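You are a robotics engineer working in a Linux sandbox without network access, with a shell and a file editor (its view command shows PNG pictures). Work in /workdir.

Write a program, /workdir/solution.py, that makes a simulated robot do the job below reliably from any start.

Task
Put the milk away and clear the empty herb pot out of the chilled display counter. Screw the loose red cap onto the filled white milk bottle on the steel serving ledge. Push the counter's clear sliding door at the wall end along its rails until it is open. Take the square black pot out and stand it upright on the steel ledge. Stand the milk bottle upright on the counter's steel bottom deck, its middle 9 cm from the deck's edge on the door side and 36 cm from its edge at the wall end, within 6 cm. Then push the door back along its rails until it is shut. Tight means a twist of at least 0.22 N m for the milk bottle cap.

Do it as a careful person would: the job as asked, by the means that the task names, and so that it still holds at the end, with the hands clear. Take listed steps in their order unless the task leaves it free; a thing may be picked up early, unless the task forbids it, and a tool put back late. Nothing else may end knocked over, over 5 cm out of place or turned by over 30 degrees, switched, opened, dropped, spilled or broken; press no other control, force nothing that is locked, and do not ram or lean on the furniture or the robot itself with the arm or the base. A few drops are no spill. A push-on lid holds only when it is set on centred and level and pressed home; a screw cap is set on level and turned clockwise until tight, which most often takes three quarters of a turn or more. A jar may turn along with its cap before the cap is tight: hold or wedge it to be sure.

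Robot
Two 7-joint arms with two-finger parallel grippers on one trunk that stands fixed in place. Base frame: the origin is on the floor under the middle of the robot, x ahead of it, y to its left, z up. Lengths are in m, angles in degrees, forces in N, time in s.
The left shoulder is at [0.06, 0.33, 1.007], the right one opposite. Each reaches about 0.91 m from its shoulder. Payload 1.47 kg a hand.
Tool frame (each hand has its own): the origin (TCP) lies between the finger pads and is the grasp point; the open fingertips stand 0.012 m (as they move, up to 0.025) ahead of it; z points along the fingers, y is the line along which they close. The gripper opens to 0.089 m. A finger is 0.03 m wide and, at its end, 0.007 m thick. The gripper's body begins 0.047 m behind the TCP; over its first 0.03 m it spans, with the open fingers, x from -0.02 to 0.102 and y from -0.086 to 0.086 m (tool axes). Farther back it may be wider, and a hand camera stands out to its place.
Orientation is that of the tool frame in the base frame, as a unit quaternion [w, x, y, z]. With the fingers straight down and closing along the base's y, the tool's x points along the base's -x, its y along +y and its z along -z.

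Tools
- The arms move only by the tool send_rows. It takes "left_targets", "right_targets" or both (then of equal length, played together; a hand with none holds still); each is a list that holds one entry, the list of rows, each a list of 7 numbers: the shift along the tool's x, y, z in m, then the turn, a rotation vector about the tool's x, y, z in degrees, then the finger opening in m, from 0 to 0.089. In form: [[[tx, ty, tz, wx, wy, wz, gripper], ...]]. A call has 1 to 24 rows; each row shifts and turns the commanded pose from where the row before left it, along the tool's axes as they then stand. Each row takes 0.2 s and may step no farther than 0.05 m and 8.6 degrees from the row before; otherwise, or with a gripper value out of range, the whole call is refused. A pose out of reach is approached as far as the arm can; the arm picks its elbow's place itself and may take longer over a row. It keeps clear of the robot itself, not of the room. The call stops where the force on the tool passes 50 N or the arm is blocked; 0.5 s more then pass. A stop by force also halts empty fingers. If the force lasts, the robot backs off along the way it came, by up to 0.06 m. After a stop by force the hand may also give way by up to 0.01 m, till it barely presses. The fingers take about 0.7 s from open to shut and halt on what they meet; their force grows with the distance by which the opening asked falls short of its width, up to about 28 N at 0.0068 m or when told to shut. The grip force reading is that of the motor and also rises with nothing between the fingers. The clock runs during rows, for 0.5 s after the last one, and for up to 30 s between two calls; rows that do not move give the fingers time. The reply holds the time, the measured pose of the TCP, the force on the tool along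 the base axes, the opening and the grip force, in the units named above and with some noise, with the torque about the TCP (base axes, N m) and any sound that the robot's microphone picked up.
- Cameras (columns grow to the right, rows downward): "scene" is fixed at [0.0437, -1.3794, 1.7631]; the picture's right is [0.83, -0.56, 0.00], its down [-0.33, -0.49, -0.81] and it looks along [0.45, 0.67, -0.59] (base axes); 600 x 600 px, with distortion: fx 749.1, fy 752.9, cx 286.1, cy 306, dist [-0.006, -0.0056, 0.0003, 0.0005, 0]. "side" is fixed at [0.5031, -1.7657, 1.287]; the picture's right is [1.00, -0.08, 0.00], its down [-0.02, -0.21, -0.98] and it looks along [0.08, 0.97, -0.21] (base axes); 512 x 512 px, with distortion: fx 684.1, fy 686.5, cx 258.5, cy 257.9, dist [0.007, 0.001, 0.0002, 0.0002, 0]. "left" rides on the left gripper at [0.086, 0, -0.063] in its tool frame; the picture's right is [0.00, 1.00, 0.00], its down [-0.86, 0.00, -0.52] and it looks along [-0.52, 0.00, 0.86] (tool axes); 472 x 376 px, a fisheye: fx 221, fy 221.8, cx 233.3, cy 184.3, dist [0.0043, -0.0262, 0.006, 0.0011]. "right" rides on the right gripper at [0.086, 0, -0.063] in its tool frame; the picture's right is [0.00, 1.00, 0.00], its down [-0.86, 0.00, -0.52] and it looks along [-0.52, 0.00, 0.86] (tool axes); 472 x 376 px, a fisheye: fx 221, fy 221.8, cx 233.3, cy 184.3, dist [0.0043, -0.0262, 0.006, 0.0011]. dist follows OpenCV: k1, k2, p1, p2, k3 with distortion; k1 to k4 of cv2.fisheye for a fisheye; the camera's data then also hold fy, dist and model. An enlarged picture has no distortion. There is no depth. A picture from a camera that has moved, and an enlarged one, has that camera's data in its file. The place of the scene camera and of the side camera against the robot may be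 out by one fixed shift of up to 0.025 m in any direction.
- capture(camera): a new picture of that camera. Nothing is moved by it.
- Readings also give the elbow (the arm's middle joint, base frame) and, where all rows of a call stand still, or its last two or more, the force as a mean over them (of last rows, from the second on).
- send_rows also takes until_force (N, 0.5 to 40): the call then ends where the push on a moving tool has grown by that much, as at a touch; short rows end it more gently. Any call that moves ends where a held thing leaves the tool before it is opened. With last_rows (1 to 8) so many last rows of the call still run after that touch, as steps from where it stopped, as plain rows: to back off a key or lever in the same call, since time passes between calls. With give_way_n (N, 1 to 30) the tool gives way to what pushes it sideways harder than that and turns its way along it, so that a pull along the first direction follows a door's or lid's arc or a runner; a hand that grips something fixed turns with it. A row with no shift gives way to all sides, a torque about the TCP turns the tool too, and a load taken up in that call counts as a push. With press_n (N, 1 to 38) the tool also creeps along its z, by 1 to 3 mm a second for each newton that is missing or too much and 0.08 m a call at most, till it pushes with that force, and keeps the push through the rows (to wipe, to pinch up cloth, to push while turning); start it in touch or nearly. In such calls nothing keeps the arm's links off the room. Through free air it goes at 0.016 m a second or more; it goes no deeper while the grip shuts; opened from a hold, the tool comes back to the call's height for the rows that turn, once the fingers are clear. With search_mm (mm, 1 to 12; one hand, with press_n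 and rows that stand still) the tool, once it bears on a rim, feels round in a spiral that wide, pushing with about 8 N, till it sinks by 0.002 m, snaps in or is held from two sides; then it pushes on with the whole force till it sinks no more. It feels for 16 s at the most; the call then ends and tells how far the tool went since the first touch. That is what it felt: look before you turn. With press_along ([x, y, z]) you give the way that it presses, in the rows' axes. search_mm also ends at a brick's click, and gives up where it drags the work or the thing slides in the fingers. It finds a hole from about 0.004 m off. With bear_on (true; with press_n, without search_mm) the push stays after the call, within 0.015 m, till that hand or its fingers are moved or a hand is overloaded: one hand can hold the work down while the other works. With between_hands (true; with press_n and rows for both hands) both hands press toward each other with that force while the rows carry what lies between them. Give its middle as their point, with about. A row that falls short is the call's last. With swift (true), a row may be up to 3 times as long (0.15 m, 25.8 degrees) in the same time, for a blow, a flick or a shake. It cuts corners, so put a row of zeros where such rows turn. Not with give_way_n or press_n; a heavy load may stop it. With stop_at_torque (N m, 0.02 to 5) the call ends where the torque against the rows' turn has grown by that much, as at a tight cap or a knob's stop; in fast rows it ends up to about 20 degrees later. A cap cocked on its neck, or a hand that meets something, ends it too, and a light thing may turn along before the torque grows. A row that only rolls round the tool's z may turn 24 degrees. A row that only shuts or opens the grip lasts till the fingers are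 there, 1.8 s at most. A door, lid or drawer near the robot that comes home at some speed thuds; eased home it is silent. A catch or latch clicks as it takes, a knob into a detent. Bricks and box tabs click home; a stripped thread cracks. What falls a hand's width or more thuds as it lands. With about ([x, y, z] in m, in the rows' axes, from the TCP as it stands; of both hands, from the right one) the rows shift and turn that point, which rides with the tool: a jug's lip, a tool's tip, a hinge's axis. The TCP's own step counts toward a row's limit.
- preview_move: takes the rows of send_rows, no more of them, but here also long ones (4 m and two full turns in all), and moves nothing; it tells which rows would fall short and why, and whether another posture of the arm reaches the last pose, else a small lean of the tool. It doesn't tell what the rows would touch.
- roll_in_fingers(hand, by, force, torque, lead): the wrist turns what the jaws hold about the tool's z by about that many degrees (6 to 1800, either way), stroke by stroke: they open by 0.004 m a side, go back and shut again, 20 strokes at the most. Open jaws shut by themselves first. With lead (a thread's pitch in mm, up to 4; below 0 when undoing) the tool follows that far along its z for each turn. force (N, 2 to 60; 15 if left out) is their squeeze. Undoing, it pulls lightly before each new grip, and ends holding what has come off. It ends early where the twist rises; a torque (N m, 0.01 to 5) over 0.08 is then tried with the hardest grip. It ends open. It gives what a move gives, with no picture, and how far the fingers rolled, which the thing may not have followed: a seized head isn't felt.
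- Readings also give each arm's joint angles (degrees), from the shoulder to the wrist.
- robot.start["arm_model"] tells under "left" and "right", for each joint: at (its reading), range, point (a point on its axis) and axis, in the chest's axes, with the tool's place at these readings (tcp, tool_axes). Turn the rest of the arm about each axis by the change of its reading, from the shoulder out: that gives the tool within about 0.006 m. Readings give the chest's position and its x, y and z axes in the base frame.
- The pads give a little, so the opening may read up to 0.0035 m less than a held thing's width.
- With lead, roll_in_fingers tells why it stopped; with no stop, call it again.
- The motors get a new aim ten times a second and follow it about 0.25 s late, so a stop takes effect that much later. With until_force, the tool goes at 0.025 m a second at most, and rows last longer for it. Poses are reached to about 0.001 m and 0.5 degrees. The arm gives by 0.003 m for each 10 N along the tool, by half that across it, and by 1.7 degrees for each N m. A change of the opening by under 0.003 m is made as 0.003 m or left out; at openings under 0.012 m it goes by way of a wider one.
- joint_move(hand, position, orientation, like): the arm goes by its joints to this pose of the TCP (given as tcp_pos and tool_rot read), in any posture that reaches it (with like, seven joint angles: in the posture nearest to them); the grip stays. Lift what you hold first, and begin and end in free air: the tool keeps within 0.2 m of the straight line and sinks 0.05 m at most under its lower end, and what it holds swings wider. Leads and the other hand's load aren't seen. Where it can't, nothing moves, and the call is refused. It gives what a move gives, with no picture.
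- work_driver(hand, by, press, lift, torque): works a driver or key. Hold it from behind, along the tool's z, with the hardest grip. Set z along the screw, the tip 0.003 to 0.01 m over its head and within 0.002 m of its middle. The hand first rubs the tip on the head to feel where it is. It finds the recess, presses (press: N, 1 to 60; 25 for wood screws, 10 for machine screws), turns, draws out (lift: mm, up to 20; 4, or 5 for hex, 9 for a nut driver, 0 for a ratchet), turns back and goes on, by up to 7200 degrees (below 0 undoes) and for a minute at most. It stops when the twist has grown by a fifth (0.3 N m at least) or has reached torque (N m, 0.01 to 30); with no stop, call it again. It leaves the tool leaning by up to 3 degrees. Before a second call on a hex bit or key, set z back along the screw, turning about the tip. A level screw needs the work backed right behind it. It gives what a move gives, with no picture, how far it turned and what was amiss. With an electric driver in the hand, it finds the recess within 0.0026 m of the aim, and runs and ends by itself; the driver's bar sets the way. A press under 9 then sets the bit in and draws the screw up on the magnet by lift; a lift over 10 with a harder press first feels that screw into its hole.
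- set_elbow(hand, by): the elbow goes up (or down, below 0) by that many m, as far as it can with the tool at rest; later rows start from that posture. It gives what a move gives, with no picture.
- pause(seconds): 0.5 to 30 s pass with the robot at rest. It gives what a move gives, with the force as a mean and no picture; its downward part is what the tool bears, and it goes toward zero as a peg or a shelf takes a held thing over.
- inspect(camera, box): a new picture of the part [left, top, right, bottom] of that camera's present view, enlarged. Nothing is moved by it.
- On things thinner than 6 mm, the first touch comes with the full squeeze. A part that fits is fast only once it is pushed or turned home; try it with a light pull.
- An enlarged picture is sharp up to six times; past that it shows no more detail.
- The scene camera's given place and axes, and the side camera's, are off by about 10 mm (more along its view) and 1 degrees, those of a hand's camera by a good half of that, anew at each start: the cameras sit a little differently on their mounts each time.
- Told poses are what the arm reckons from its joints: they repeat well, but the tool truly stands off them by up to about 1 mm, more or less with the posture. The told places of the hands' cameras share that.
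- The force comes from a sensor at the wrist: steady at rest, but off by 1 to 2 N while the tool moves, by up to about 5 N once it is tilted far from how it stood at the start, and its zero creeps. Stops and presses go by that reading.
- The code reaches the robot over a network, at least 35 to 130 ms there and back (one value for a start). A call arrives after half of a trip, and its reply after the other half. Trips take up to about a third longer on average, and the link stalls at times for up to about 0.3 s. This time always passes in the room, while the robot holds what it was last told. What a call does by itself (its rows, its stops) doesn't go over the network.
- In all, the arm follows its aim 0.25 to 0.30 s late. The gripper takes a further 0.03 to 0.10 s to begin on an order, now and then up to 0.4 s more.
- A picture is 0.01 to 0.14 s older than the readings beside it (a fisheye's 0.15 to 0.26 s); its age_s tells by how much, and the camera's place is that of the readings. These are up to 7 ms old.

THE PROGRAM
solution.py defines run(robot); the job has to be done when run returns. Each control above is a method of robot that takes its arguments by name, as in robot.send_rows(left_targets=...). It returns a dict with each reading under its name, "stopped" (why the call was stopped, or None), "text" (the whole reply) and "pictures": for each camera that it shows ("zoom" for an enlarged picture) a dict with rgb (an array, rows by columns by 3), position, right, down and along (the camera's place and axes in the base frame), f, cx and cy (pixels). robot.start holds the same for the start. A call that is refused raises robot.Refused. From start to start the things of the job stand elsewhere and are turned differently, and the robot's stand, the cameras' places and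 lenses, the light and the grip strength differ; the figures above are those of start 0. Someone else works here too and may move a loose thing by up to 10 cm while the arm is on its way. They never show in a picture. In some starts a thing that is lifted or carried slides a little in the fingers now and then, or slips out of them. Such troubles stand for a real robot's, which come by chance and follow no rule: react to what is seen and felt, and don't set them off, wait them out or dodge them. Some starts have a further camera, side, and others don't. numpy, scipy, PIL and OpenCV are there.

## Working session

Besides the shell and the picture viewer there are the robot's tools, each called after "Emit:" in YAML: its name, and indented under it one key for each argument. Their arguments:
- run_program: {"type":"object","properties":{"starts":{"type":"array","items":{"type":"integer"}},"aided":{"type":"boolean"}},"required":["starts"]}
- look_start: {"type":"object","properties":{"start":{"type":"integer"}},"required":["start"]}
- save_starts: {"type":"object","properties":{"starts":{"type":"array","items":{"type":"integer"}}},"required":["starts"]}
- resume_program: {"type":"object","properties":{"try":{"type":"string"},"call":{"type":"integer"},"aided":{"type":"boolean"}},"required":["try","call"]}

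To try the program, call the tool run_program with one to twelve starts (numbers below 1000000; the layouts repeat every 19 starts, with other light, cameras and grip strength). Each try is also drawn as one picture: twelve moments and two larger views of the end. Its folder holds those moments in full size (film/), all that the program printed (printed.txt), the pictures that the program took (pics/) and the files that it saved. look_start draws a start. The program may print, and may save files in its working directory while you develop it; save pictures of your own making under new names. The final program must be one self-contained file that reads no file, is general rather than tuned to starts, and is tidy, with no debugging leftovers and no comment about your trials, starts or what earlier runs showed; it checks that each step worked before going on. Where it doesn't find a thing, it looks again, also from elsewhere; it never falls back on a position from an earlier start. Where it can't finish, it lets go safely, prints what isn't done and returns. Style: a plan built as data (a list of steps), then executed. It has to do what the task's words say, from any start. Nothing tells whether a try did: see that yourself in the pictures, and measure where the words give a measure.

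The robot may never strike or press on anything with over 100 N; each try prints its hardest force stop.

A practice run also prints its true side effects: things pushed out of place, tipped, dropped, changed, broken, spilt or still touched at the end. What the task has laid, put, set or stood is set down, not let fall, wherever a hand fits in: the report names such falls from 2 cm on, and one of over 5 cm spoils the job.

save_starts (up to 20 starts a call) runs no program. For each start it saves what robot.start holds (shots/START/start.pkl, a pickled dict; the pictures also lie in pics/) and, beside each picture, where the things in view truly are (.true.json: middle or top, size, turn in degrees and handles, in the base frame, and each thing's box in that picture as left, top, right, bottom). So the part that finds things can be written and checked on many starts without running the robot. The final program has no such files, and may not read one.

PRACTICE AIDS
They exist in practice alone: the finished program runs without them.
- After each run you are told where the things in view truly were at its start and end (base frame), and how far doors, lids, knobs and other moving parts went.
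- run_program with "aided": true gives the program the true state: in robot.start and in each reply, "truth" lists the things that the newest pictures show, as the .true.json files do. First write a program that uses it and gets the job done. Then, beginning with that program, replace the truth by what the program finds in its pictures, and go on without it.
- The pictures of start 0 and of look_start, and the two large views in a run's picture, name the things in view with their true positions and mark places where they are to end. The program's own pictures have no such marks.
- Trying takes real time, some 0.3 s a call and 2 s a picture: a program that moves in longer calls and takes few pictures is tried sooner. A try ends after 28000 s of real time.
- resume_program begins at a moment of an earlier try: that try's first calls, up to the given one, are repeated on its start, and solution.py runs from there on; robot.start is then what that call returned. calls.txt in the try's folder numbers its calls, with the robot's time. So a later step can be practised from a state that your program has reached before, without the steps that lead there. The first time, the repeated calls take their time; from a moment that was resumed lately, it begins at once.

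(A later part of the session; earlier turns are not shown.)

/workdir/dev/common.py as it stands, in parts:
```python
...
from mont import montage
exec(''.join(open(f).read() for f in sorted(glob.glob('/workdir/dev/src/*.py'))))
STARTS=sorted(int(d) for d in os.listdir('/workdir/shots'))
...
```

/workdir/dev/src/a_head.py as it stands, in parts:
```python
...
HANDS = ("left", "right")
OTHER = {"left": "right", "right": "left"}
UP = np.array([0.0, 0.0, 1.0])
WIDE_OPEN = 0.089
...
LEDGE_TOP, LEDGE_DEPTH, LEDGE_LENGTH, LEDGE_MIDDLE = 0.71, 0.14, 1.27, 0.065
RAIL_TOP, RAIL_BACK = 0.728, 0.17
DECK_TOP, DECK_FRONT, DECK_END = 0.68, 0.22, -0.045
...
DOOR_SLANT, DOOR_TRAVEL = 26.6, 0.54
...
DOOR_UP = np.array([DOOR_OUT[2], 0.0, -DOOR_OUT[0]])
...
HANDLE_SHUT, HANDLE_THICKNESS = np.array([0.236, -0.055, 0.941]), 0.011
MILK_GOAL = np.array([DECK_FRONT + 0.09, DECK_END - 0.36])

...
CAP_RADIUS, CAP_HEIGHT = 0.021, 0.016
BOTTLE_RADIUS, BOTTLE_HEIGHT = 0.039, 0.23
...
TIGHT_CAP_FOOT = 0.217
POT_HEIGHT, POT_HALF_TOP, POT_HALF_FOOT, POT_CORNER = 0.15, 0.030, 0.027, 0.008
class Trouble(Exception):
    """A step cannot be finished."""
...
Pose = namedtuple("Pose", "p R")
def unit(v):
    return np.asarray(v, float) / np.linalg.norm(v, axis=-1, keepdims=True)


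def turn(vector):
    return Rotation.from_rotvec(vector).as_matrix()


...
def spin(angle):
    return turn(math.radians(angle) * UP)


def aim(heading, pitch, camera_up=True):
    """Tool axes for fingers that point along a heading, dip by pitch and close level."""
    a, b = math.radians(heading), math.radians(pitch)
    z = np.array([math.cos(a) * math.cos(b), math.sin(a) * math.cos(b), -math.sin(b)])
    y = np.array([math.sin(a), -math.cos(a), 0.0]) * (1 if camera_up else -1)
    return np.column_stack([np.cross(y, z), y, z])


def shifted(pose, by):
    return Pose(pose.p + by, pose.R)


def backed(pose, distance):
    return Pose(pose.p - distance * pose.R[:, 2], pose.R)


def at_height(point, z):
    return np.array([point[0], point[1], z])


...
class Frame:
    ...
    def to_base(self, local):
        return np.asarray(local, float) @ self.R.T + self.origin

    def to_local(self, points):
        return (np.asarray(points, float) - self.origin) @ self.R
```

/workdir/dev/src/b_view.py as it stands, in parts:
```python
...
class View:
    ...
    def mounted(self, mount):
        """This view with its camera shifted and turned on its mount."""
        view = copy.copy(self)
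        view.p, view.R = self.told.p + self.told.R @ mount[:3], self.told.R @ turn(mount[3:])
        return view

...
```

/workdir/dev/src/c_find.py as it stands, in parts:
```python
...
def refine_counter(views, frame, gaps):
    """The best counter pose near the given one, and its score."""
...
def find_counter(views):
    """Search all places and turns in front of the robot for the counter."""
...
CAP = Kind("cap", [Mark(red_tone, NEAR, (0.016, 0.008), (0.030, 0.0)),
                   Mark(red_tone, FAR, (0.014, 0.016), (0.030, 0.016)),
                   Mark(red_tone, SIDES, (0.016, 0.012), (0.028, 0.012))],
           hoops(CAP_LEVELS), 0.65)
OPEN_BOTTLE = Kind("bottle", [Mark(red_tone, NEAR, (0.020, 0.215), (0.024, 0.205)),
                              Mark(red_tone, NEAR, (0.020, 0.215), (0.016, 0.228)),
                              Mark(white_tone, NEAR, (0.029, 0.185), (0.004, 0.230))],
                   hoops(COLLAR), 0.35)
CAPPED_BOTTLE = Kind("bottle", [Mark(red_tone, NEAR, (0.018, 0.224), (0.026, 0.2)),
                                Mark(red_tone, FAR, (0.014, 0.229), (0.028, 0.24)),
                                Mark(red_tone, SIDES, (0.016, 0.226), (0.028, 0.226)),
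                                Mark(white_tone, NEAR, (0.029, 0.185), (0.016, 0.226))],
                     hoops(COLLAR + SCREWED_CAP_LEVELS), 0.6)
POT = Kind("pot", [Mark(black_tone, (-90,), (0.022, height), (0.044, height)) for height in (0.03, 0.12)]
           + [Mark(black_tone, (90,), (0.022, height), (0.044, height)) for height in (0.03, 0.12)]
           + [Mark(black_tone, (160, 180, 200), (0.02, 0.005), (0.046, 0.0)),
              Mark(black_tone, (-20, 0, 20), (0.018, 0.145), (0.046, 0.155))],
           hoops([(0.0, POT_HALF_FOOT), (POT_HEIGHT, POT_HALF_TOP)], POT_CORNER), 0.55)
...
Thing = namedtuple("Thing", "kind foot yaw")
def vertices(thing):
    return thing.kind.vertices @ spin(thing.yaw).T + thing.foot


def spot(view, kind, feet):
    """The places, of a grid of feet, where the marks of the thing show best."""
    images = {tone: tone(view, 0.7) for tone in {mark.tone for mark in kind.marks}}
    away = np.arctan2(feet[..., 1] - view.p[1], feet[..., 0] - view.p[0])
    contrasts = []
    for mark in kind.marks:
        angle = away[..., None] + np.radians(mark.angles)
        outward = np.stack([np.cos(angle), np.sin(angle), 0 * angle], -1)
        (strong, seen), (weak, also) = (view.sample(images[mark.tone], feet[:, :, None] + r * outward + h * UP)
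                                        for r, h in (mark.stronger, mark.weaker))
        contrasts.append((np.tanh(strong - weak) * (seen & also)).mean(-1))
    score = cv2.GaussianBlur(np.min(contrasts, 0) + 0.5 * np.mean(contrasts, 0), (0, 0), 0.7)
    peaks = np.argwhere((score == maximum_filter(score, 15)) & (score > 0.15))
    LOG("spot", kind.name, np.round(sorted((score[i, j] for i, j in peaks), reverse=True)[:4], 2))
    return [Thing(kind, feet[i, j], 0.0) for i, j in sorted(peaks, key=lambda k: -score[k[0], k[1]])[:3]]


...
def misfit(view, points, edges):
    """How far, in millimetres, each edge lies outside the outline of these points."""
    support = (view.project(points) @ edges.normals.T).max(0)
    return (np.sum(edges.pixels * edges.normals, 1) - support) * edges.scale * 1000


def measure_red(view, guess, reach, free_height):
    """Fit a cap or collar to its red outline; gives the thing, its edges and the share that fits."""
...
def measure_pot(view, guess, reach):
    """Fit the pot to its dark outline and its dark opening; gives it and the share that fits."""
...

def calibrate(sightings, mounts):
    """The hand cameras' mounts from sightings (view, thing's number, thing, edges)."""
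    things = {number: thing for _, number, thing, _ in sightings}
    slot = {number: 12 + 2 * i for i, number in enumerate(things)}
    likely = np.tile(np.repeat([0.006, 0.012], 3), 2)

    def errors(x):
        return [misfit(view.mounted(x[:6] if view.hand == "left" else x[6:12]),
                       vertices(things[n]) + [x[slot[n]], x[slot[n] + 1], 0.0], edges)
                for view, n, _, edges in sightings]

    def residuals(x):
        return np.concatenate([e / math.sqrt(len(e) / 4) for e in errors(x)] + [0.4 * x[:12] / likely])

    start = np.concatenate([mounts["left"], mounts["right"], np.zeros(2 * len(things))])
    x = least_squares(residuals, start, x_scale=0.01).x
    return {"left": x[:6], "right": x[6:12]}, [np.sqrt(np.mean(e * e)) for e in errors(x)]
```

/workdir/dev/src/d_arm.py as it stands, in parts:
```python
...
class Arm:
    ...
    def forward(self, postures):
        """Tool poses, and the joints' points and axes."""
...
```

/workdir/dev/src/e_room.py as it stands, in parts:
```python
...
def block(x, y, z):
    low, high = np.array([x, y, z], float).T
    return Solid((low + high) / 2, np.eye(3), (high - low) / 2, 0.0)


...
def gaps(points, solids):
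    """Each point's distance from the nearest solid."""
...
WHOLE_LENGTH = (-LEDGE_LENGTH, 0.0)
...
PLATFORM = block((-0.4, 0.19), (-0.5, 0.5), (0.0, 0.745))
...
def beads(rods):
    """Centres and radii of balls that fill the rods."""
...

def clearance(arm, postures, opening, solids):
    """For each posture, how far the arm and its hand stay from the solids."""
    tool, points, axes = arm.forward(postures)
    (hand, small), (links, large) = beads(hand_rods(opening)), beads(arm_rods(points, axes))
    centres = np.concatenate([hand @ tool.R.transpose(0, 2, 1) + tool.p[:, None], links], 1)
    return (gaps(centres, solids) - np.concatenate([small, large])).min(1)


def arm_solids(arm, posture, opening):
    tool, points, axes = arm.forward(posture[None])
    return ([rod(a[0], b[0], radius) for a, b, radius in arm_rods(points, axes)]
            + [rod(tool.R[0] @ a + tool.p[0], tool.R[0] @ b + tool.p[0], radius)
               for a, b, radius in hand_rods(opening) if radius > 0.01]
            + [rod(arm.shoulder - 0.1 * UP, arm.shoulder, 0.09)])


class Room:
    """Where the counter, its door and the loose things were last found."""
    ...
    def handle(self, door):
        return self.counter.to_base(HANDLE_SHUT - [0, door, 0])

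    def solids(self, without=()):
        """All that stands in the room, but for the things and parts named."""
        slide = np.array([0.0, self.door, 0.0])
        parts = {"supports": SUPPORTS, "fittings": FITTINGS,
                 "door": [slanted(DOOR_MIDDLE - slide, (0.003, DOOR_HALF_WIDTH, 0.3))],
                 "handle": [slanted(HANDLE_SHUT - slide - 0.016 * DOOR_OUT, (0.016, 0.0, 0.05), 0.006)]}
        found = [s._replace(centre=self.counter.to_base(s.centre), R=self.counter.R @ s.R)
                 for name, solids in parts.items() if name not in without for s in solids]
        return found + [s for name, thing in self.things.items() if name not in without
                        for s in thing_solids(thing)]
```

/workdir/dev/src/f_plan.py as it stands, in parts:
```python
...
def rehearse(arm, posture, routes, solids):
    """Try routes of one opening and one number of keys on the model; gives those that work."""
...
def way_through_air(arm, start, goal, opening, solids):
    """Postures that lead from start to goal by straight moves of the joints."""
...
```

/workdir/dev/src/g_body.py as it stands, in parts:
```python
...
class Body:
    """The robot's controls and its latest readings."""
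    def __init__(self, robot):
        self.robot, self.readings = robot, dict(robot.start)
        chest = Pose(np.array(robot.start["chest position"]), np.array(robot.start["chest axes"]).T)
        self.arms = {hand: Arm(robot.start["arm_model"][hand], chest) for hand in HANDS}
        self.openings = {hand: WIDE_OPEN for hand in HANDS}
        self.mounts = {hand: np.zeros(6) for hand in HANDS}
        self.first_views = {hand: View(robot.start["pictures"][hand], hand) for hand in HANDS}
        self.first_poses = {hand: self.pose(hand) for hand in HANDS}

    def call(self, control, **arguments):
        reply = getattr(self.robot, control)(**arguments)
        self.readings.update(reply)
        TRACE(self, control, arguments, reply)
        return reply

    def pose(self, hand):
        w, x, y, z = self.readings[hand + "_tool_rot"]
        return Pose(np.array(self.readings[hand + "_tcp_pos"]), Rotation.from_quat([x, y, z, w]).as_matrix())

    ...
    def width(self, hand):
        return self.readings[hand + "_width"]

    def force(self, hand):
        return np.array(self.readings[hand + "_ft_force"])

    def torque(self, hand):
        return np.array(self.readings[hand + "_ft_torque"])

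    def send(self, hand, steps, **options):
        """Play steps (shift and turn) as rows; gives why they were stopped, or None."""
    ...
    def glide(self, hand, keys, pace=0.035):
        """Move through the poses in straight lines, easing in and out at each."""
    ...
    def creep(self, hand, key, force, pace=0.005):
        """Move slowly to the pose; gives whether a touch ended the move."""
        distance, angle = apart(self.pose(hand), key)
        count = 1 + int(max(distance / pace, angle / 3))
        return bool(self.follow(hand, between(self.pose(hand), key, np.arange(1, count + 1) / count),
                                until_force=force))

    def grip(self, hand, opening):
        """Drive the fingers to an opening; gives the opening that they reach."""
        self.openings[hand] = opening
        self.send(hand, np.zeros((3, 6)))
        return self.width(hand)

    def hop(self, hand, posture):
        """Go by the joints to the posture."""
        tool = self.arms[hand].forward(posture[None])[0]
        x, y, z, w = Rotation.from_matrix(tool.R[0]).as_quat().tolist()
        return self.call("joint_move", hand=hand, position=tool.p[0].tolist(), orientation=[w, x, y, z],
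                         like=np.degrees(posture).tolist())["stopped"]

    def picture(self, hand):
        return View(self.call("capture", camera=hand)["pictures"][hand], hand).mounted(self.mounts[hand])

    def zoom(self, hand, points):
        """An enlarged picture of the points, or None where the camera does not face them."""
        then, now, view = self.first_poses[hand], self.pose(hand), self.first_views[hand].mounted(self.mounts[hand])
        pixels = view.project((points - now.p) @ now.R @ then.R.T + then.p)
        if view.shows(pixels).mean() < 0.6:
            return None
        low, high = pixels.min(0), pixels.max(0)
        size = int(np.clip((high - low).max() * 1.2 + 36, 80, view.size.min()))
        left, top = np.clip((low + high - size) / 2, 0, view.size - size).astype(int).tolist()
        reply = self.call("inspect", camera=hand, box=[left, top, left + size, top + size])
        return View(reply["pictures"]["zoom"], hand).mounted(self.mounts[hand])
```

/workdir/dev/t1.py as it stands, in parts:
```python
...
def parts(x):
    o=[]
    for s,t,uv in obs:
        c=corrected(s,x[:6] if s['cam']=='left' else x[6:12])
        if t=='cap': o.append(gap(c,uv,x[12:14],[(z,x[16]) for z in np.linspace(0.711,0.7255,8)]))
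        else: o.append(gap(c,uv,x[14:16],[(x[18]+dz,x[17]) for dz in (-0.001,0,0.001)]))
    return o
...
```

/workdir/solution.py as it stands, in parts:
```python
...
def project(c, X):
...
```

```bash
cd /workdir && cat > dev/src/a_log.py <<'E'
import time as _time
VERBOSE = True
TRUTH = {}
def LOG(*a):
    if VERBOSE: print("   #", *a)
def TRACE(body, control, arguments, reply):
    for t in reply.get("truth", []) or []: TRUTH[t["name"]] = t
    if not VERBOSE or control in ("capture", "inspect"): return
    hand = arguments.get("hand") or ("left" if "left_targets" in arguments else "right")
    opts = {k: v for k, v in arguments.items() if not k.endswith("targets") and k not in ("hand", "position", "orientation", "like")}
    n = len(arguments[hand + "_targets"][0]) if hand + "_targets" in arguments else 0
    q = np.array(reply[hand + "_joint angles"])
    more = " off-like %d" % np.abs(q - arguments["like"]).max() if "like" in arguments else ""
    odd = [l for l in reply["text"].split("\n") if not l.startswith(("left", "right", "chest", "time"))]
    print("     %.1f %s %s n%d %s p%s F%s T%s w%.4f q%s%s %s" % (reply["time"], hand[0], control[:5], n, opts or "", reply[hand + "_tcp_pos"], reply[hand + "_ft_force"], reply[hand + "_ft_torque"], reply[hand + "_width"], q.round().astype(int).tolist(), more, " | ".join(odd)[:260]))
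def CHECK(thing):
    t = TRUTH.get({"cap": "milk bottle cap", "bottle": "milk bottle", "pot": "square herb pot"}[thing.kind.name])
    return "" if t is None else "err %s" % np.round((thing.foot - t["centre"])[:2] * 1000, 1)


E
cat > dev/src/h_routes.py <<'E'
# --------------------------------------------------------------------------- grasps and paths

HOVER = 0.007
CAP_GRIP, CAP_CARRIED = 0.0255, LEDGE_TOP + BOTTLE_HEIGHT + 0.07
GRIP_WIDTHS = {"cap": (0.036, 0.046), "bottle": (0.072, 0.081), "pot": (0.05, 0.081)}


def heading_of(direction):
    return math.degrees(math.atan2(direction[1], direction[0]))


def wrapped(angle, period=360):
    return (angle + period / 2) % period - period / 2


def approaches(hands, grasp, opening, cost, near):
    """Routes that come down from behind to a pose near the grasp and go in along the fingers."""
    before = backed(grasp, near)
    return [Route(hand, [shifted(backed(before, back), rise * UP), before, grasp], opening, cost + extra)
            for hand in hands for back, rise, extra in ((0.09, 0.05, 0.0), (0.03, 0.13, 0.2))]


def cap_grasps(cap, counter):
    return [route for heading in range(0, 360, 20) for route in approaches(
        HANDS, Pose(cap.foot + CAP_GRIP * UP, aim(counter.yaw + heading, 90)), 0.066, 0.0, 0.045)]


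def bottle_grasps(bottle, counter, hands=HANDS, height=0.12):
    return [route for heading in range(-90, 91, 10) for pitch in (4, 10) for route in approaches(
        hands, Pose(bottle.foot + height * UP, aim(counter.yaw + heading, pitch)), WIDE_OPEN, 0.0, 0.075)]


def pot_grasps(pot, counter):
    """Grasps across two faces of the pot or, less gladly, across two corners."""
    routes = []
    for heading in pot.yaw + np.arange(0, 360, 7.5):
        askew = abs(wrapped(heading - pot.yaw, 90))
        if abs(wrapped(heading - counter.yaw)) < 75 and not 20 < askew < 35:
            for pitch, depth in ((2, 0.042), (4, 0.03), (12, 0.03), (22, 0.022), (35, 0.018), (50, 0.016)):
                grasp = Pose(pot.foot + (POT_HEIGHT - depth) * UP, aim(heading, pitch, pitch < 45))
                routes += approaches(HANDS, grasp, WIDE_OPEN, min(askew / 20, 1.2) + pitch / 100, 0.07)
    return routes


def paths_along_ledge(counter, thing):
    """Paths of the thing's foot, with their costs, to other places on the ledge."""
    x, y, _ = counter.to_local(thing.foot)
    low = LEDGE_TOP + HOVER
    return [(counter.to_base([(x, y, low), (LEDGE_MIDDLE, place, low), (LEDGE_MIDDLE, place, LEDGE_TOP)]),
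             2 * abs(place - y)) for place in np.arange(-0.1, -0.9, -0.04)]


def paths_out(counter, pot, bottle):
    """Paths from the deck over the rail to places on the ledge that leave the milk's way free."""
    (x, y, _), bottle_y = counter.to_local(pot.foot), counter.to_local(bottle.foot)[1]
    inside, outside = min(x, RAIL_BACK + 0.055), LEDGE_DEPTH - 0.055
    deck, over, ledge = DECK_TOP + HOVER, RAIL_TOP + 0.016, LEDGE_TOP + HOVER
    paths = []
    for gate in (-0.12, -0.2, -0.28, -0.37, -0.46):
        for place in (-0.1, -0.17, -0.64, -0.72):
            crowded = max(0.0, 0.3 - min(abs(place - bottle_y), abs(place - MILK_GOAL[1])))
            feet = [(x, y, deck), (inside, gate, deck), (inside, gate, over), (outside, gate, over),
                    (outside - 0.01, gate, ledge), (LEDGE_MIDDLE, place, ledge), (LEDGE_MIDDLE, place, LEDGE_TOP)]
            paths.append((counter.to_base(feet), abs(gate - y) + abs(place - gate) + 12 * crowded))
    return paths


def paths_in(counter, bottle):
    """Paths over the rail and low over the deck to the milk's place."""
    x, y, z = counter.to_local(bottle.foot)
    inside, outside = RAIL_BACK + 0.06, LEDGE_DEPTH - 0.055
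    deck, over, ledge = DECK_TOP + HOVER, RAIL_TOP + 0.016, LEDGE_TOP + HOVER
    end = [(*MILK_GOAL, deck), (*MILK_GOAL, DECK_TOP)]
    if z < LEDGE_TOP - 0.01:
        return [(counter.to_base([(x, y, deck)] + end), 0.0)]
    return [(counter.to_base([(x, y, ledge), (outside, gate, ledge), (outside, gate, over), (inside, gate, over),
                              (inside + 0.01, gate, deck)] + end), abs(gate - y) + abs(gate - MILK_GOAL[1]))
            for gate in (-0.3, -0.36, -0.405, -0.44)]


def path_gaps(thing, feet, solids):
    """How near the thing comes to the solids at each point along a path of its foot."""
    rods = ([(0.03 * UP, 0.12 * UP, 0.036)] if thing.kind is POT
            else [(0.02 * UP, 0.158 * UP, BOTTLE_RADIUS), (0.16 * UP, 0.212 * UP, CAP_RADIUS)])
    centres, radii = beads(rods)
    places = np.vstack([np.linspace(a, b, 20) for a, b in zip([thing.foot, *feet], feet)])
    return (gaps(places[:, None] + centres, solids) - radii).min(1)


def carries(hand, arm, pose, posture, thing, paths, cost=0.0):
    """Routes for a hand that holds the thing: along each path, turning on the way, and back off it."""
    routes = []
    for feet, path_cost in paths:
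        walked = np.cumsum(np.linalg.norm(np.diff([thing.foot, *feet], axis=0)[:, :2], axis=1))
        straight = wrapped(heading_of(feet[-1] - arm.shoulder) - heading_of(pose.R[:, 2]))
        for swing in (0.0, straight, straight - 20, straight + 20, straight - 45, straight + 45):
            turns = [spin(swing * share) for share in walked / max(walked[-1], 0.01)]
            keys = [Pose(foot + R @ (pose.p - thing.foot), R @ pose.R) for foot, R in zip(feet, turns)]
            before = backed(keys[-1], 0.075)
            for back, rise, extra in ((0.08, 0.05, 0.0), (0.02, 0.13, 0.2)):
                routes.append(Route(hand, [pose, *keys, before, shifted(backed(before, back), rise * UP)], WIDE_OPEN,
                                    cost + path_cost + extra + abs(swing) / 150, posture,
                                    Thing(thing.kind, feet[-1], thing.yaw + swing)))
    return routes


def door_pushes(room, arms, goal):
    """Routes that take the handle loosely between the fingers and push it to the goal or part of the way."""
    def at_handle(arm, door, pitch, most):
        swing = np.clip(wrapped(heading_of(room.handle(door) - arm.shoulder) - room.counter.yaw), -most, most)
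        R = room.counter.R @ turn(math.radians(swing) * DOOR_UP) @ aim(0, pitch)
        return backed(Pose(room.handle(door) + 0.012 * room.counter.R @ DOOR_UP, R), 0.009)

    stops = [goal] + [stop for stop in DOOR_TRAVEL * np.array([0.35, 0.5, 0.65])
                      if abs(goal - stop) < abs(goal - room.door) - 0.07]
    routes = []
    for hand, stop, pitch, most in itertools.product(HANDS, stops, (30, 38, 46), (0, 12, 24)):
        first, middle, last = (at_handle(arms[hand], door, pitch, most)
                               for door in (room.door, (room.door + stop) / 2, stop))
        cost = most / 60 + abs(pitch - 34) / 40 + (stop != goal) * (3 + 3 * abs(stop - DOOR_TRAVEL / 2))
        routes.append(Route(hand, [backed(first, 0.075), first, middle, last, backed(last, 0.075)],
                            0.034, cost, note=stop))
    return routes


def viewpoints(hand, lens, target, heading, distance):
    """Poses in which the hand's camera looks down at the target, from about that heading."""
    routes = []
    for aside, farther, (pitch, camera_up) in itertools.product(
            (0, -20, 20, -45, 45), (0.0, 0.07), ((90, False), (76, False), (28, True), (14, True))):
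        R = aim(heading + aside, pitch, camera_up)
        place = target - R @ (lens.p + (distance + farther) * lens.R[:, 2])
        routes.append(Route(hand, [Pose(place, R)], WIDE_OPEN, abs(aside) / 30 + 5 * farther))
    return routes


E
cat > dev/src/i_job.py <<'E'
# --------------------------------------------------------------------------- looking, reaching and carrying

ATTEMPTS = 4

# name: the thing in a hand; way: the poses that the hand has passed since it took hold.
Hold = namedtuple("Hold", "name way")


class Job:
    """What the robot knows of the room, and the motions that the steps are made of."""

    def __init__(self, robot):
        self.body = Body(robot)
        self.room, self.rests, self.holds, self.sightings = None, {}, {}, []

    # ---- planning and free moves

    def solids(self, hand, without=(), other_rests=False):
        """What a hand must keep clear of; an idle other arm may be taken to have gone to rest."""
        other = OTHER[hand]
        posture = self.body.posture(other)
        if other_rests and other not in self.holds:
            posture = self.rests.get(other, posture)
        without = [*without, *(hold.name for holder, hold in self.holds.items() if holder == hand)]
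        return (self.room.solids(without) + [PLATFORM]
                + arm_solids(self.body.arms[other], posture, self.body.openings[other]))

    def choose(self, routes, without=(), extra_cost=None):
        """The routes that can be driven, best first, each in its best posture."""
        def sort(route):
            return route.hand, route.opening, len(route.keys)

        choices, best = [], {}
        for (hand, _, _), group in itertools.groupby(sorted(routes, key=sort), sort):
            choices += rehearse(self.body.arms[hand], self.body.posture(hand), list(group),
                                self.solids(hand, without, other_rests=True))
        if extra_cost:
            choices = [choice._replace(cost=choice.cost + extra_cost(choice)) for choice in choices]
        for choice in sorted(choices, key=lambda c: c.cost):
            best.setdefault(id(choice.route), choice)
        return list(best.values())

    def travel(self, hand, goal):
        """Take an empty hand through free air to a posture."""
        arm, hop = self.body.arms[hand], 0.75
        for _ in range(ATTEMPTS):
            start = self.body.posture(hand)
            if np.linalg.norm((goal - start) * JOINT_WEIGHTS) < 0.02:
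                return
            way = way_through_air(arm, start, goal, self.body.openings[hand], self.solids(hand))
            hops = [posture for a, b in zip([start] + way, way) for posture in np.linspace(
                a, b, 2 + int(np.linalg.norm((b - a) * JOINT_WEIGHTS) / hop))[1:]]
            if all(self.body.hop(hand, posture) for posture in hops):
                return
            hop *= 0.6
        raise Trouble(f"the {hand} arm does not get to its place")

    def rest(self, hand):
        if hand not in self.holds and np.abs(self.body.posture(hand) - self.rests[hand]).max() > 0.35:
            self.travel(hand, self.rests[hand])

    def begin(self, choice):
        """Bring a hand to the first key of its route, with the other one out of the way."""
        hand = choice.route.hand
        self.rest(OTHER[hand])
        self.travel(hand, choice.trail[0])
        if abs(self.body.openings[hand] - choice.route.opening) > 0.003:
            self.body.grip(hand, choice.route.opening)
        self.body.glide(hand, choice.route.keys[:1])

    # ---- looking

    def view_from(self, hands, target, heading, distance):
        """Aim a hand's camera at the target; gives the hand, or None where none gets there."""
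        choices = self.choose([route for hand in hands for route in viewpoints(
            hand, self.body.lenses[hand], target, self.room.counter.yaw + heading, distance)])
        if not choices:
            return None
        self.begin(choices[0])
        return choices[0].route.hand

    def sight(self, hand, guess, reach):
        """The thing as measured in an enlarged picture of where it should be, or None."""
        view = self.body.zoom(hand, vertices(guess))
        if view is None:
            return None
        if guess.kind is POT:
            thing, share = measure_pot(view, guess, 1.5 * reach)
        else:
            shallow = unit(view.p - vertices(guess).mean(0))[2] < 0.4
            thing, edges, share = measure_red(view, guess, reach, shallow)
        LOG("sight", hand, guess.kind.name, round(share, 2), np.round(self.room.counter.to_local(thing.foot), 4), round(thing.yaw), CHECK(thing))
        if share < guess.kind.share or abs(thing.foot[2] - guess.foot[2]) > 0.008:
            return None
        thing = thing._replace(foot=at_height(thing.foot, guess.foot[2]))
        if guess.kind is not POT:
            self.sightings.append((view, thing, edges))
        return thing

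    def look(self, hand, kind):
        """Look for a thing from where the hand is, first at its last place; notes and gives it, or None."""
        thing = self.room.things.get(kind.name)
        thing = thing and self.sight(hand, thing._replace(kind=kind), 0.012)
        if thing is None:
            view = self.body.picture(hand)
            guesses = sorted((found for feet in self.room.floors(kind) for found in spot(view, kind, feet)),
                             key=lambda found: -found[0])
            thing = next(filter(None, (self.sight(hand, guess, 0.018) for _, guess in guesses[:3])), None)
        if thing:
            self.room.things[kind.name] = thing
        return thing

    def find(self, kind, hands=()):
        """Look for a thing with these hands where they are, then from one viewpoint after another."""
        for hand in hands:
            if self.look(hand, kind):
                return self.room.things[kind.name]
        free = [hand for hand in HANDS if hand not in self.holds]
        for target, heading, distance in self.room.lookouts(kind):
            hand = self.view_from(free, target, heading, distance)
            if hand and self.look(hand, kind):
                return self.room.things[kind.name]
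        raise Trouble(f"the {kind.name} is not to be seen standing anywhere")

    # ---- taking hold

    def reach(self, choice, name, eye):
        """Bring the open fingers round the thing, looking at it before each stretch."""
        hand, planned = choice.route.hand, self.room.things[name]
        self.begin(choice)
        passed = []
        for key in choice.route.keys[1:3]:
            thing = self.look(eye, planned.kind)
            if thing is None or np.linalg.norm(thing.foot - planned.foot) > 0.012 or (
                    thing.kind is POT and abs(wrapped(thing.yaw - planned.yaw, 90)) > 15):
                return passed, False
            passed.insert(0, self.body.pose(hand))
            if self.body.creep(hand, shifted(key, thing.foot - planned.foot), 4.5):
                return passed, False
        return passed, True

    def pick(self, name, plan, eye=None):
        """Take hold of a thing by the route that plan() gives; returns the hand and its way back."""
        for _ in range(ATTEMPTS + 2):
            choice = plan()
            LOG("pick", name, choice.route.hand, "heading", round(wrapped(heading_of(choice.route.keys[2].R[:, 2]) - self.room.counter.yaw)), "dip", round(math.degrees(math.asin(np.clip(-choice.route.keys[2].R[2, 2], -1, 1)))), "clearance", round(choice.clearance, 3), "cost", round(choice.cost, 2), np.degrees(choice.trail[[0, -1]]).round().tolist())
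            hand, before = choice.route.hand, self.room.things[name]
            way_back, there = self.reach(choice, name, eye or hand)
            if there:
                self.body.grip(hand, 0.0)
                if self.grips(hand, name):
                    self.holds[hand] = Hold(name, [self.body.pose(hand)])
                    return hand, way_back
                self.body.grip(hand, choice.route.opening)
            self.body.glide(hand, way_back)
            if there or way_back or self.room.things[name] is before:
                self.find(before.kind, [eye or hand])
        raise Trouble(f"the {name} cannot be gripped")

    def grips(self, hand, name):
        low, high = GRIP_WIDTHS[name]
        return low < self.body.width(hand) < high

    def release(self, hand, way_back, opening=WIDE_OPEN):
        self.body.grip(hand, opening)
        self.holds.pop(hand, None)
        self.body.glide(hand, way_back)

    # ---- carrying

    def bear(self, hand, keys, pace=0.022):
        """Move what the hand holds through the poses; gives whether it is still held, unhindered."""
        for key in keys:
            if self.body.glide(hand, [key], pace) or not self.grips(hand, self.holds[hand].name):
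                return False
            self.holds[hand].way.append(key)
        return True

    def set_down(self, hand, key):
        """Lower the held thing until its support is felt."""
        for _ in range(ATTEMPTS):
            before = self.body.force(hand)[2]
            touched = self.body.creep(hand, shifted(key, -0.006 * UP), 4.0, pace=0.002)
            if not touched or self.body.force(hand)[2] - before > 1.5 or self.body.pose(hand).p[2] < key.p[2] + 0.003:
                return

    def clear_paths(self, thing, paths, without=()):
        """The paths on which the thing itself touches nothing, dearer where it comes close."""
        solids = self.room.solids([thing.kind.name, "supports", *without])
        measured = [(feet, cost, path_gaps(thing, feet, solids)) for feet, cost in paths]
        return [(feet, cost + 4 * np.mean(np.maximum(0, 1 - gap / AMPLE)))
                for feet, cost, gap in measured if gap.min() > min(0.012, gap[0] - 0.003, gap[-1] - 0.008)]

    def plan_transfer(self, name, grasps, paths, without=()):
        """The best pair of a route to the thing and a route on with it, or None."""
        thing, ignored = self.room.things[name], [name, *without]
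        paths = self.clear_paths(thing, paths(thing), without)
        picks = self.choose(grasps(thing, self.room.counter), ignored)
        for first in range(0, min(len(picks), 24), 4):
            pairs = []
            for pick in picks[first:first + 4]:
                hand = pick.route.hand
                pairs += [(pick, carry) for carry in self.choose(carries(
                    hand, self.body.arms[hand], pick.route.keys[-1], pick.trail[-1], thing, paths, pick.cost), ignored)[:1]]
            if pairs:
                return min(pairs, key=lambda pair: pair[1].cost)
        return None

    def make_room(self, choices):
        """Move the bottle along the ledge, out of the way of these routes."""
        solids = [solid for choice in choices for posture in choice.trail[::2]
                  for solid in arm_solids(self.body.arms[choice.route.hand], posture, choice.route.opening)]

        def paths(bottle):
            return [(feet, cost) for feet, cost in paths_along_ledge(self.room.counter, bottle)
                    if path_gaps(bottle, feet[-1:], solids)[-1] > 0.045]

        self.transfer("bottle", bottle_grasps, paths)

    def with_room(self, name, plan):
        """plan(without) gives routes in a row; the bottle is moved first where it hinders them much."""
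        choices = plan(())
        if name != "bottle" and (not choices or min(choice.clearance for choice in choices) < 0.025):
            freer = plan(("bottle",))
            if freer and (not choices or freer[-1].cost < choices[-1].cost - 1.0):
                LOG("make room", choices and choices[-1].cost, freer[-1].cost)
                self.make_room(freer)
                choices = plan(())
        if not choices:
            raise Trouble(f"there is no way to get at the {name}")
        return choices[0]

    def transfer(self, name, grasps, paths):
        """Pick a thing up, stand it at the end of one of its paths and look at it there."""
        hand, way_back = self.pick(name, lambda: self.with_room(
            name, lambda without: self.plan_transfer(name, grasps, paths, without)))
        thing = self.room.things[name]
        choices = self.choose(carries(hand, self.body.arms[hand], self.body.pose(hand), self.body.posture(hand),
                                      thing, self.clear_paths(thing, paths(thing))))
        if not choices:
            self.release(hand, way_back)
            return thing
        _, *way, placed, before, away = choices[0].route.keys
        LOG("carry", name, "to", np.round(self.room.counter.to_local(choices[0].route.note.foot), 3), "clearance", round(choices[0].clearance, 3), "cost", round(choices[0].cost, 2), np.degrees(choices[0].trail[-1]).round().tolist())
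        if self.bear(hand, way):
            self.set_down(hand, placed)
            self.release(hand, [before, away])
            self.room.things[name] = choices[0].route.note
        else:
            self.let_go(hand)
        return self.find(thing.kind, [hand])

    def let_go(self, hand):
        """Take what the hand still holds back to where it stood, open the fingers and draw back."""
        hold = self.holds[hand]
        if self.grips(hand, hold.name) and len(hold.way) > 1:
            self.bear(hand, hold.way[:0:-1])
            if self.grips(hand, hold.name):
                self.set_down(hand, hold.way[0])
        here = self.body.pose(hand)
        self.release(hand, [backed(here, 0.075), shifted(backed(here, 0.1), 0.05 * UP)])


E
cat > dev/src/j_steps.py <<'E'
# --------------------------------------------------------------------------- the steps

TIGHT_TWIST = 0.38
SEATED_CAP_FOOT = 0.2217
HANDLE_PLAY = 0.022


def locate_counter(job):
    """Find the counter roughly, and a resting place for each arm beside it."""
    body = job.body
    views = list(body.first_views.values())
    counter, score = find_counter(views)
    for rise, swing in ((0.06, 25), (0.0, -50)):
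        if score > 0.6:
            break
        for hand in HANDS:
            here = body.pose(hand)
            body.glide(hand, [Pose(here.p + rise * UP, spin(swing) @ here.R)])
            views.append(body.picture(hand))
        counter, score = find_counter(views)
    LOG("counter", counter.origin.round(4), round(counter.yaw, 2), round(score, 2))
    if score < 0.4:
        raise Trouble("the counter is not to be seen")
    job.room = Room(counter)
    for hand, side in zip(HANDS, (1, -1)):
        places = [body.arms[hand].shoulder + [ahead, side * out, 0.12]
                  for ahead, out in ((0.25, 0.08), (0.22, 0.0), (0.15, 0.2))]
        choices = job.choose([Route(hand, [Pose(place, aim(0, 90, False))], WIDE_OPEN, 0.3 * rank)
                              for rank, place in enumerate(places)])
        if not choices:
            raise Trouble(f"the {hand} arm has no place to rest")
        job.rests[hand] = choices[0].trail[0]


def survey(job):
    """See the cap and the bottle from several sides, to learn how the hand cameras sit."""
    body, room = job.body, job.room
    views = list(body.first_views.values())
    for kind in (CAP, OPEN_BOTTLE):
        job.find(kind, HANDS)
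    for hand in HANDS:
        for heading, share in ((0, 0.5), (-55, 0.9), (55, 0.1)):
            target = share * room.things["bottle"].foot + (1 - share) * room.things["cap"].foot
            if job.view_from([hand], target + 0.12 * UP, heading, 0.32):
                views.append(body.picture(hand))
                for kind in (CAP, OPEN_BOTTLE):
                    job.look(hand, kind)
    body.mounts, things = calibrate(job.sightings, body.mounts)
    LOG("mounts", {h: (np.round(m[:3] * 1000, 1).tolist(), np.degrees(m[3:]).round(2).tolist()) for h, m in body.mounts.items()}, [CHECK(t) for t in things.values()])
    room.things.update(things)
    room.counter, score = refine_counter([view.mounted(body.mounts[view.hand]) for view in views],
                                         room.counter, (0.012, 0.006, 0.003))
    LOG("counter", room.counter.origin.round(4), round(room.counter.yaw, 2), round(score, 2))
    if score < 0.4:
        raise Trouble("the counter's edges do not show well enough")


def roll_room(arm, posture):
    """How far the wrist can still turn the tool clockwise, and the other way."""
    tool, _, axes = arm.forward(posture[None])
    up, down = math.degrees(arm.high[6] - posture[6]), math.degrees(posture[6] - arm.low[6])
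    return (up, down) if axes[0, 6] @ tool.R[0, :, 2] > 0 else (down, up)


def fetch_cap(job):
    """Pick the cap up from above and hold it over the bottle; gives the hand."""
    room = job.room

    def over_bottle(pose):
        return [Pose(at_height(place, CAP_CARRIED), pose.R) for place in (pose.p, room.things["bottle"].foot)]

    def plan(without):
        routes = [route._replace(keys=route.keys + ([] if without else over_bottle(route.keys[-1])))
                  for route in cap_grasps(room.things["cap"], room.counter)]
        return job.choose(routes, ["cap", *without], lambda choice: max(0.0, 300 - roll_room(
            job.body.arms[choice.route.hand], choice.trail[-1])[0]) / 400)[:1]

    for _ in range(ATTEMPTS):
        hand, _ = job.pick("cap", lambda: job.with_room("cap", plan))
        if job.bear(hand, over_bottle(job.body.pose(hand)), 0.03):
            return hand
        job.let_go(hand)
        job.find(CAP, [hand])
    raise Trouble("the cap does not stay in the fingers")


def held_cap(job, hand):
    """Where the foot of the held cap lies, seen from the TCP, or None."""
    tool = job.body.pose(hand)
    guess = Thing(CAP, tool.p - CAP_GRIP * UP, 0.0)
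    cap, _, share = measure_red(job.body.zoom(hand, vertices(guess)), guess, 0.006, True)
    LOG("held cap", round(share, 2), np.round((cap.foot - tool.p) @ tool.R * 1000, 1))
    return cap.foot - tool.p if share > 0.6 else None


def seat_cap(job, hand):
    """Set the held cap on the neck; gives the height of the TCP at which it will be tight, or None."""
    body = job.body
    over = body.pose(hand)
    for search in ({}, {"search_mm": 4}):
        bottle = job.look(hand, OPEN_BOTTLE)
        offset = held_cap(job, hand)
        if bottle is None or offset is None:
            return None
        foot = bottle.foot - offset
        body.glide(hand, [Pose(foot + (BOTTLE_HEIGHT + 0.004) * UP, over.R)], 0.015)
        body.send(hand, np.zeros((10, 6)), press_n=7, **search)
        LOG("seat", np.round((body.pose(hand).p - foot) * 1000, 1))
        if body.pose(hand).p[2] - foot[2] < SEATED_CAP_FOOT + 0.003:
            return foot[2] + TIGHT_CAP_FOOT
        body.glide(hand, [over])
    return None


def turn_cap(job, hand, untwisted):
    """Turn the seated cap clockwise, in as many strokes as it takes; gives the twist and the angle."""
    body, turned = job.body, 0.0

    def roll(angle, step, **options):
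        count = math.ceil(abs(angle) / step)
        return body.send(hand, [[0, 0, 0, 0, 0, angle / count]] * count, **options)

    for _ in range(30):
        twist = body.torque(hand)[2] - untwisted
        ahead, behind = roll_room(body.arms[hand], body.posture(hand))
        if twist > TIGHT_TWIST or turned > 900 or not job.grips(hand, "cap"):
            break
        if ahead < 12:
            body.grip(hand, 0.054)
            roll(-min(behind - 10, 200), 16)
            body.grip(hand, 0.0)
            continue
        angle, step = (min(ahead - 4, 12), 2) if twist > 0.15 else (min(ahead - 4, 96), 4)
        roll(angle, step, press_n=6, stop_at_torque=max(0.08, TIGHT_TWIST - twist - 0.04))
        turned += angle
    return body.torque(hand)[2] - untwisted, turned


def screw_cap(job):
    """One hand holds the bottle while the other sets the cap on and turns it tight."""
    body, room = job.body, job.room
    hand = fetch_cap(job)

    def plan():
        grasps = bottle_grasps(room.things["bottle"], room.counter, [OTHER[hand]], 0.085)
        choices = job.choose(grasps, ["bottle", "cap"])
        if not choices:
            raise Trouble("there is no way to hold the bottle")
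        return choices[0]

    holder, way_back = job.pick("bottle", plan, eye=hand)
    over = Pose(at_height(room.things["bottle"].foot, CAP_CARRIED), body.pose(hand).R)
    body.glide(hand, [over])
    untwisted = body.torque(hand)[2]
    tight_height = seat_cap(job, hand)
    if tight_height is None:
        raise Trouble("the cap does not go onto the neck")
    twist, turned = turn_cap(job, hand, untwisted)
    proud = body.pose(hand).p[2] - tight_height
    LOG("turned", turned, "twist", round(twist, 2), "proud", round(proud * 1000, 1))
    if twist < TIGHT_TWIST or proud > 0.003:
        raise Trouble("the cap does not come down tight")
    job.release(hand, [Pose(over.p, body.pose(hand).R)], 0.066)
    del room.things["cap"]
    job.release(holder, way_back)
    job.find(CAPPED_BOTTLE, [hand, holder])


def push_door(job, goal):
    """Push the door by its handle until its end stop is felt, changing hands where one falls short."""
    body, room = job.body, job.room
    for _ in range(ATTEMPTS):
        choices = job.choose(door_pushes(room, body.arms, goal), ["door", "handle"])
        if not choices:
            raise Trouble("no hand reaches the door's handle")
        route = choices[0].route
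        LOG("door", route.hand, route.note, "clearance", round(choices[0].clearance, 3), "cost", round(choices[0].cost, 2))
        hand, (entry, first, middle, last, _) = route.hand, route.keys
        job.begin(choices[0])
        if body.creep(hand, first, 7) or abs(body.grip(hand, 0.0) - HANDLE_THICKNESS) > 0.006:
            job.release(hand, [entry], route.opening)
            raise Trouble("the door's handle is not where it should be")
        body.grip(hand, HANDLE_PLAY)
        onward = unit(last.p - first.p)
        play = (HANDLE_PLAY - HANDLE_THICKNESS) / 2
        at_end = route.note == goal
        stopped = body.glide(hand, [middle, shifted(last, (-0.025 if at_end else play) * onward)], 0.025)
        if at_end and not stopped:
            stopped = body.creep(hand, shifted(last, 0.03 * onward), 9, pace=0.003)
        short = (last.p - body.pose(hand).p) @ onward + play
        LOG("door short", round(short * 1000, 1), stopped)
        room.door = route.note - np.sign(goal - room.door) * short
        centred = shifted(body.pose(hand), -play * onward)
        body.glide(hand, [centred])
        job.release(hand, [backed(centred, 0.075)], route.opening)
        if at_end and stopped and abs(short) < 0.02:
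            return
    raise Trouble("the door does not reach its end stop")


def take_pot_out(job):
    room = job.room
    pot = job.find(POT)
    for _ in range(ATTEMPTS):
        if room.on_ledge(pot):
            return
        pot = job.transfer("pot", pot_grasps, lambda thing: paths_out(room.counter, thing, room.things["bottle"]))
    raise Trouble("the pot does not stand on the ledge")


def put_milk_in(job):
    room = job.room
    for _ in range(ATTEMPTS):
        bottle = job.transfer("bottle", bottle_grasps, lambda thing: paths_in(room.counter, thing))
        off = room.counter.to_local(bottle.foot)[:2] - MILK_GOAL
        if not room.on_ledge(bottle) and np.linalg.norm(off) < 0.035 and off[0] > -0.014:
            return
    raise Trouble("the bottle does not stand at its place")


def clear_hands(job):
    for hand in HANDS:
        job.rest(hand)


# --------------------------------------------------------------------------- the plan

Step = namedtuple("Step", "what action arguments", defaults=((),))

PLAN = [
    Step("find the counter", locate_counter),
    Step("find the cap and the bottle", survey),
    Step("screw the cap onto the milk bottle", screw_cap),
    Step("push the door open", push_door, (DOOR_TRAVEL,)),
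    Step("stand the herb pot on the ledge", take_pot_out),
    Step("stand the milk on the deck", put_milk_in),
    Step("push the door shut", push_door, (0.0,)),
    Step("take the hands clear", clear_hands),
]


def run(robot):
    job = Job(robot)
    for number, step in enumerate(PLAN):
        try:
            step.action(job, *step.arguments)
        except (Trouble, robot.Refused) as trouble:
            print(f"Stopped: {trouble}.")
            print("Not done:", "; ".join(left.what for left in PLAN[number:]))
            for hand in list(job.holds):
                job.let_go(hand)
            return
        print("Done:", step.what)
E
python - <<'E'
p='/workdir/dev/src/g_body.py'; s=open(p).read()
s=s.replace('''        self.first_poses = {hand: self.pose(hand) for hand in HANDS}
''','''        self.lenses = {}
        for hand, view in self.first_views.items():
            tool = self.pose(hand)
            self.lenses[hand] = Pose((view.p - tool.p) @ tool.R, tool.R.T @ view.R)
''')
s=s.replace('''        then, now, view = self.first_poses[hand], self.pose(hand), self.first_views[hand].mounted(self.mounts[hand])
        pixels = view.project((points - now.p) @ now.R @ then.R.T + then.p)
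''','''        tool, lens, view = self.pose(hand), self.lenses[hand], copy.copy(self.first_views[hand])
        view.told = Pose(tool.p + tool.R @ lens.p, tool.R @ lens.R)
        pixels = view.mounted(self.mounts[hand]).project(points)
''')
a=s.index('    def hop('); b=s.index('    def picture(')
s=s[:a]+'''    def hop(self, hand, posture):
        """Go by the joints to the posture; gives whether the arm came near it."""
        tool = self.arms[hand].forward(posture[None])[0]
        x, y, z, w = Rotation.from_matrix(tool.R[0]).as_quat().tolist()
        try:
            reply = self.call("joint_move", hand=hand, position=tool.p[0].tolist(), orientation=[w, x, y, z],
                              like=np.degrees(posture).tolist())
        except self.robot.Refused as refusal:
            LOG("refused", refusal)
            return False
        if reply["stopped"]:
            raise Trouble(f"the {hand} arm met something on its way")
        return np.abs(self.posture(hand) - posture).max() < 0.5

'''+s[b:]
open(p,'w').write(s)

p='/workdir/dev/src/c_find.py'; s=open(p).read()
s=s.replace('"""The places, of a grid of feet, where the marks of the thing show best."""','"""The places, of a grid of feet, where the marks of the thing show well: (score, thing)."""')
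s=s.replace("    return [Thing(kind, feet[i, j], 0.0) for i, j in sorted(peaks, key=lambda k: -score[k[0], k[1]])[:3]]","    return [(score[i, j], Thing(kind, feet[i, j], 0.0)) for i, j in peaks]")
s=s.replace("(score > 0.15))","(score > 0.25))")
a=s.index('def calibrate')
s=s[:a]+'''def calibrate(sightings, mounts):
    """The cameras' mounts that make the sightings (view, thing, edges) agree, and the things as last seen."""
    places, numbered, latest = [], [], {}
    for view, thing, edges in sightings:
        name = thing.kind.name
        if name not in latest or np.linalg.norm(places[latest[name]].foot - thing.foot) > 0.035:
            latest[name] = len(places)
            places.append(thing)
        numbered.append((view, latest[name], edges))
    likely = np.tile(np.repeat([0.006, 0.012], 3), 2)

    def placed(x, number):
        return places[number]._replace(foot=places[number].foot + [*x[12 + 2 * number:14 + 2 * number], 0.0])

    def errors(x):
        return [misfit(view.mounted(x[:6] if view.hand == "left" else x[6:12]), vertices(placed(x, number)), edges)
                for view, number, edges in numbered]

    def residuals(x):
        return np.concatenate([e / math.sqrt(len(e) / 4) for e in errors(x)] + [0.4 * x[:12] / likely])

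    x = np.concatenate([mounts["left"], mounts["right"], np.zeros(2 * len(places))])
    while all(sum(view.hand == hand for view, _, _ in numbered) >= 3 for hand in HANDS):
        x = least_squares(residuals, x, x_scale=0.01).x
        spread = [np.sqrt(np.mean(e * e)) for e in errors(x)]
        LOG("calibration", np.round(spread, 2))
        if max(spread) < 1.2:
            return {"left": x[:6], "right": x[6:12]}, {name: placed(x, number) for name, number in latest.items()}
        del numbered[np.argmax(spread)]
    raise Trouble("the pictures of the cap and the bottle do not agree")


'''
open(p,'w').write(s)

p='/workdir/dev/src/e_room.py'; s=open(p).read()
s=s.replace('''    def solids(self, without=()):''','''    def on_ledge(self, thing):
        return thing.foot[2] > (LEDGE_TOP + DECK_TOP) / 2

    def floors(self, kind):
        """Grids of the places where a thing of this kind may stand."""
        areas = [((-0.01, LEDGE_DEPTH + 0.01), (-LEDGE_LENGTH, 0.0), LEDGE_TOP)]
        if self.door > DOOR_TRAVEL / 2:
            areas.append(((RAIL_BACK + 0.02, 0.53), (-0.62, -0.02), DECK_TOP))
        return [self.counter.to_base(np.stack(np.broadcast_arrays(
            np.arange(*x, 0.0025), np.arange(*y, 0.0025)[:, None], z), -1)) for x, y, z in areas]

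    def lookouts(self, kind):
        """Where to aim a camera in search of a thing: (target, heading, distance), the likeliest first."""
        ledge = [((LEDGE_MIDDLE, y, 0.82), heading, 0.34)
                 for y, heading in ((-0.48, 0), (-0.2, 0), (-0.8, 0), (-0.45, 50), (-0.45, -50))]
        deck = [((0.33, y, 0.76), heading, 0.38) for y, heading in ((-0.27, 0), (-0.15, 20), (-0.4, -20))]
        places = ledge if self.door < DOOR_TRAVEL / 2 else deck + ledge if kind is POT else ledge + deck
        views = [(self.counter.to_base(target), heading, distance) for target, heading, distance in places]
        last = self.things.get(kind.name)
        return ([(last.foot + 0.1 * UP, 0, 0.34)] if last else []) + views

    def solids(self, without=()):''')
s=s.replace('''        found = [s._replace''','''        if "bottle" not in self.things:
            parts["bottle"] = [block((0.0, LEDGE_DEPTH), WHOLE_LENGTH, (0.0, LEDGE_TOP + BOTTLE_HEIGHT + 0.01))]
        found = [s._replace''')
open(p,'w').write(s)
p='/workdir/dev/src/a_head.py'; s=open(p).read()
s=s.replace("MILK_GOAL = np.array([DECK_FRONT + 0.09, DECK_END - 0.36])","MILK_GOAL = np.array([DECK_FRONT + 0.09, DECK_END - 0.36])")
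open(p,'w').write(s)
E
cat > dev/build.py <<'E'
import glob, sys, re
final = len(sys.argv) > 1 and sys.argv[1] == 'final'
files = [f for f in sorted(glob.glob('/workdir/dev/src/*.py')) if not (final and f.endswith('a_log.py'))]
text = '\n\n\n'.join(open(f).read().strip('\n') for f in files) + '\n'
if final:
    text = ''.join(l for l in text.splitlines(True) if not re.match(r'\s*(LOG|TRACE)\(', l))
    text = text.replace(' as refusal:', ':')
open('/workdir/solution.py', 'w').write(text)
print(len(text.splitlines()), 'lines')
E
python dev/build.py && python -c "import solution" && python -m pyflakes solution.py 2>/dev/null | head
```

```text
1526 lines
```

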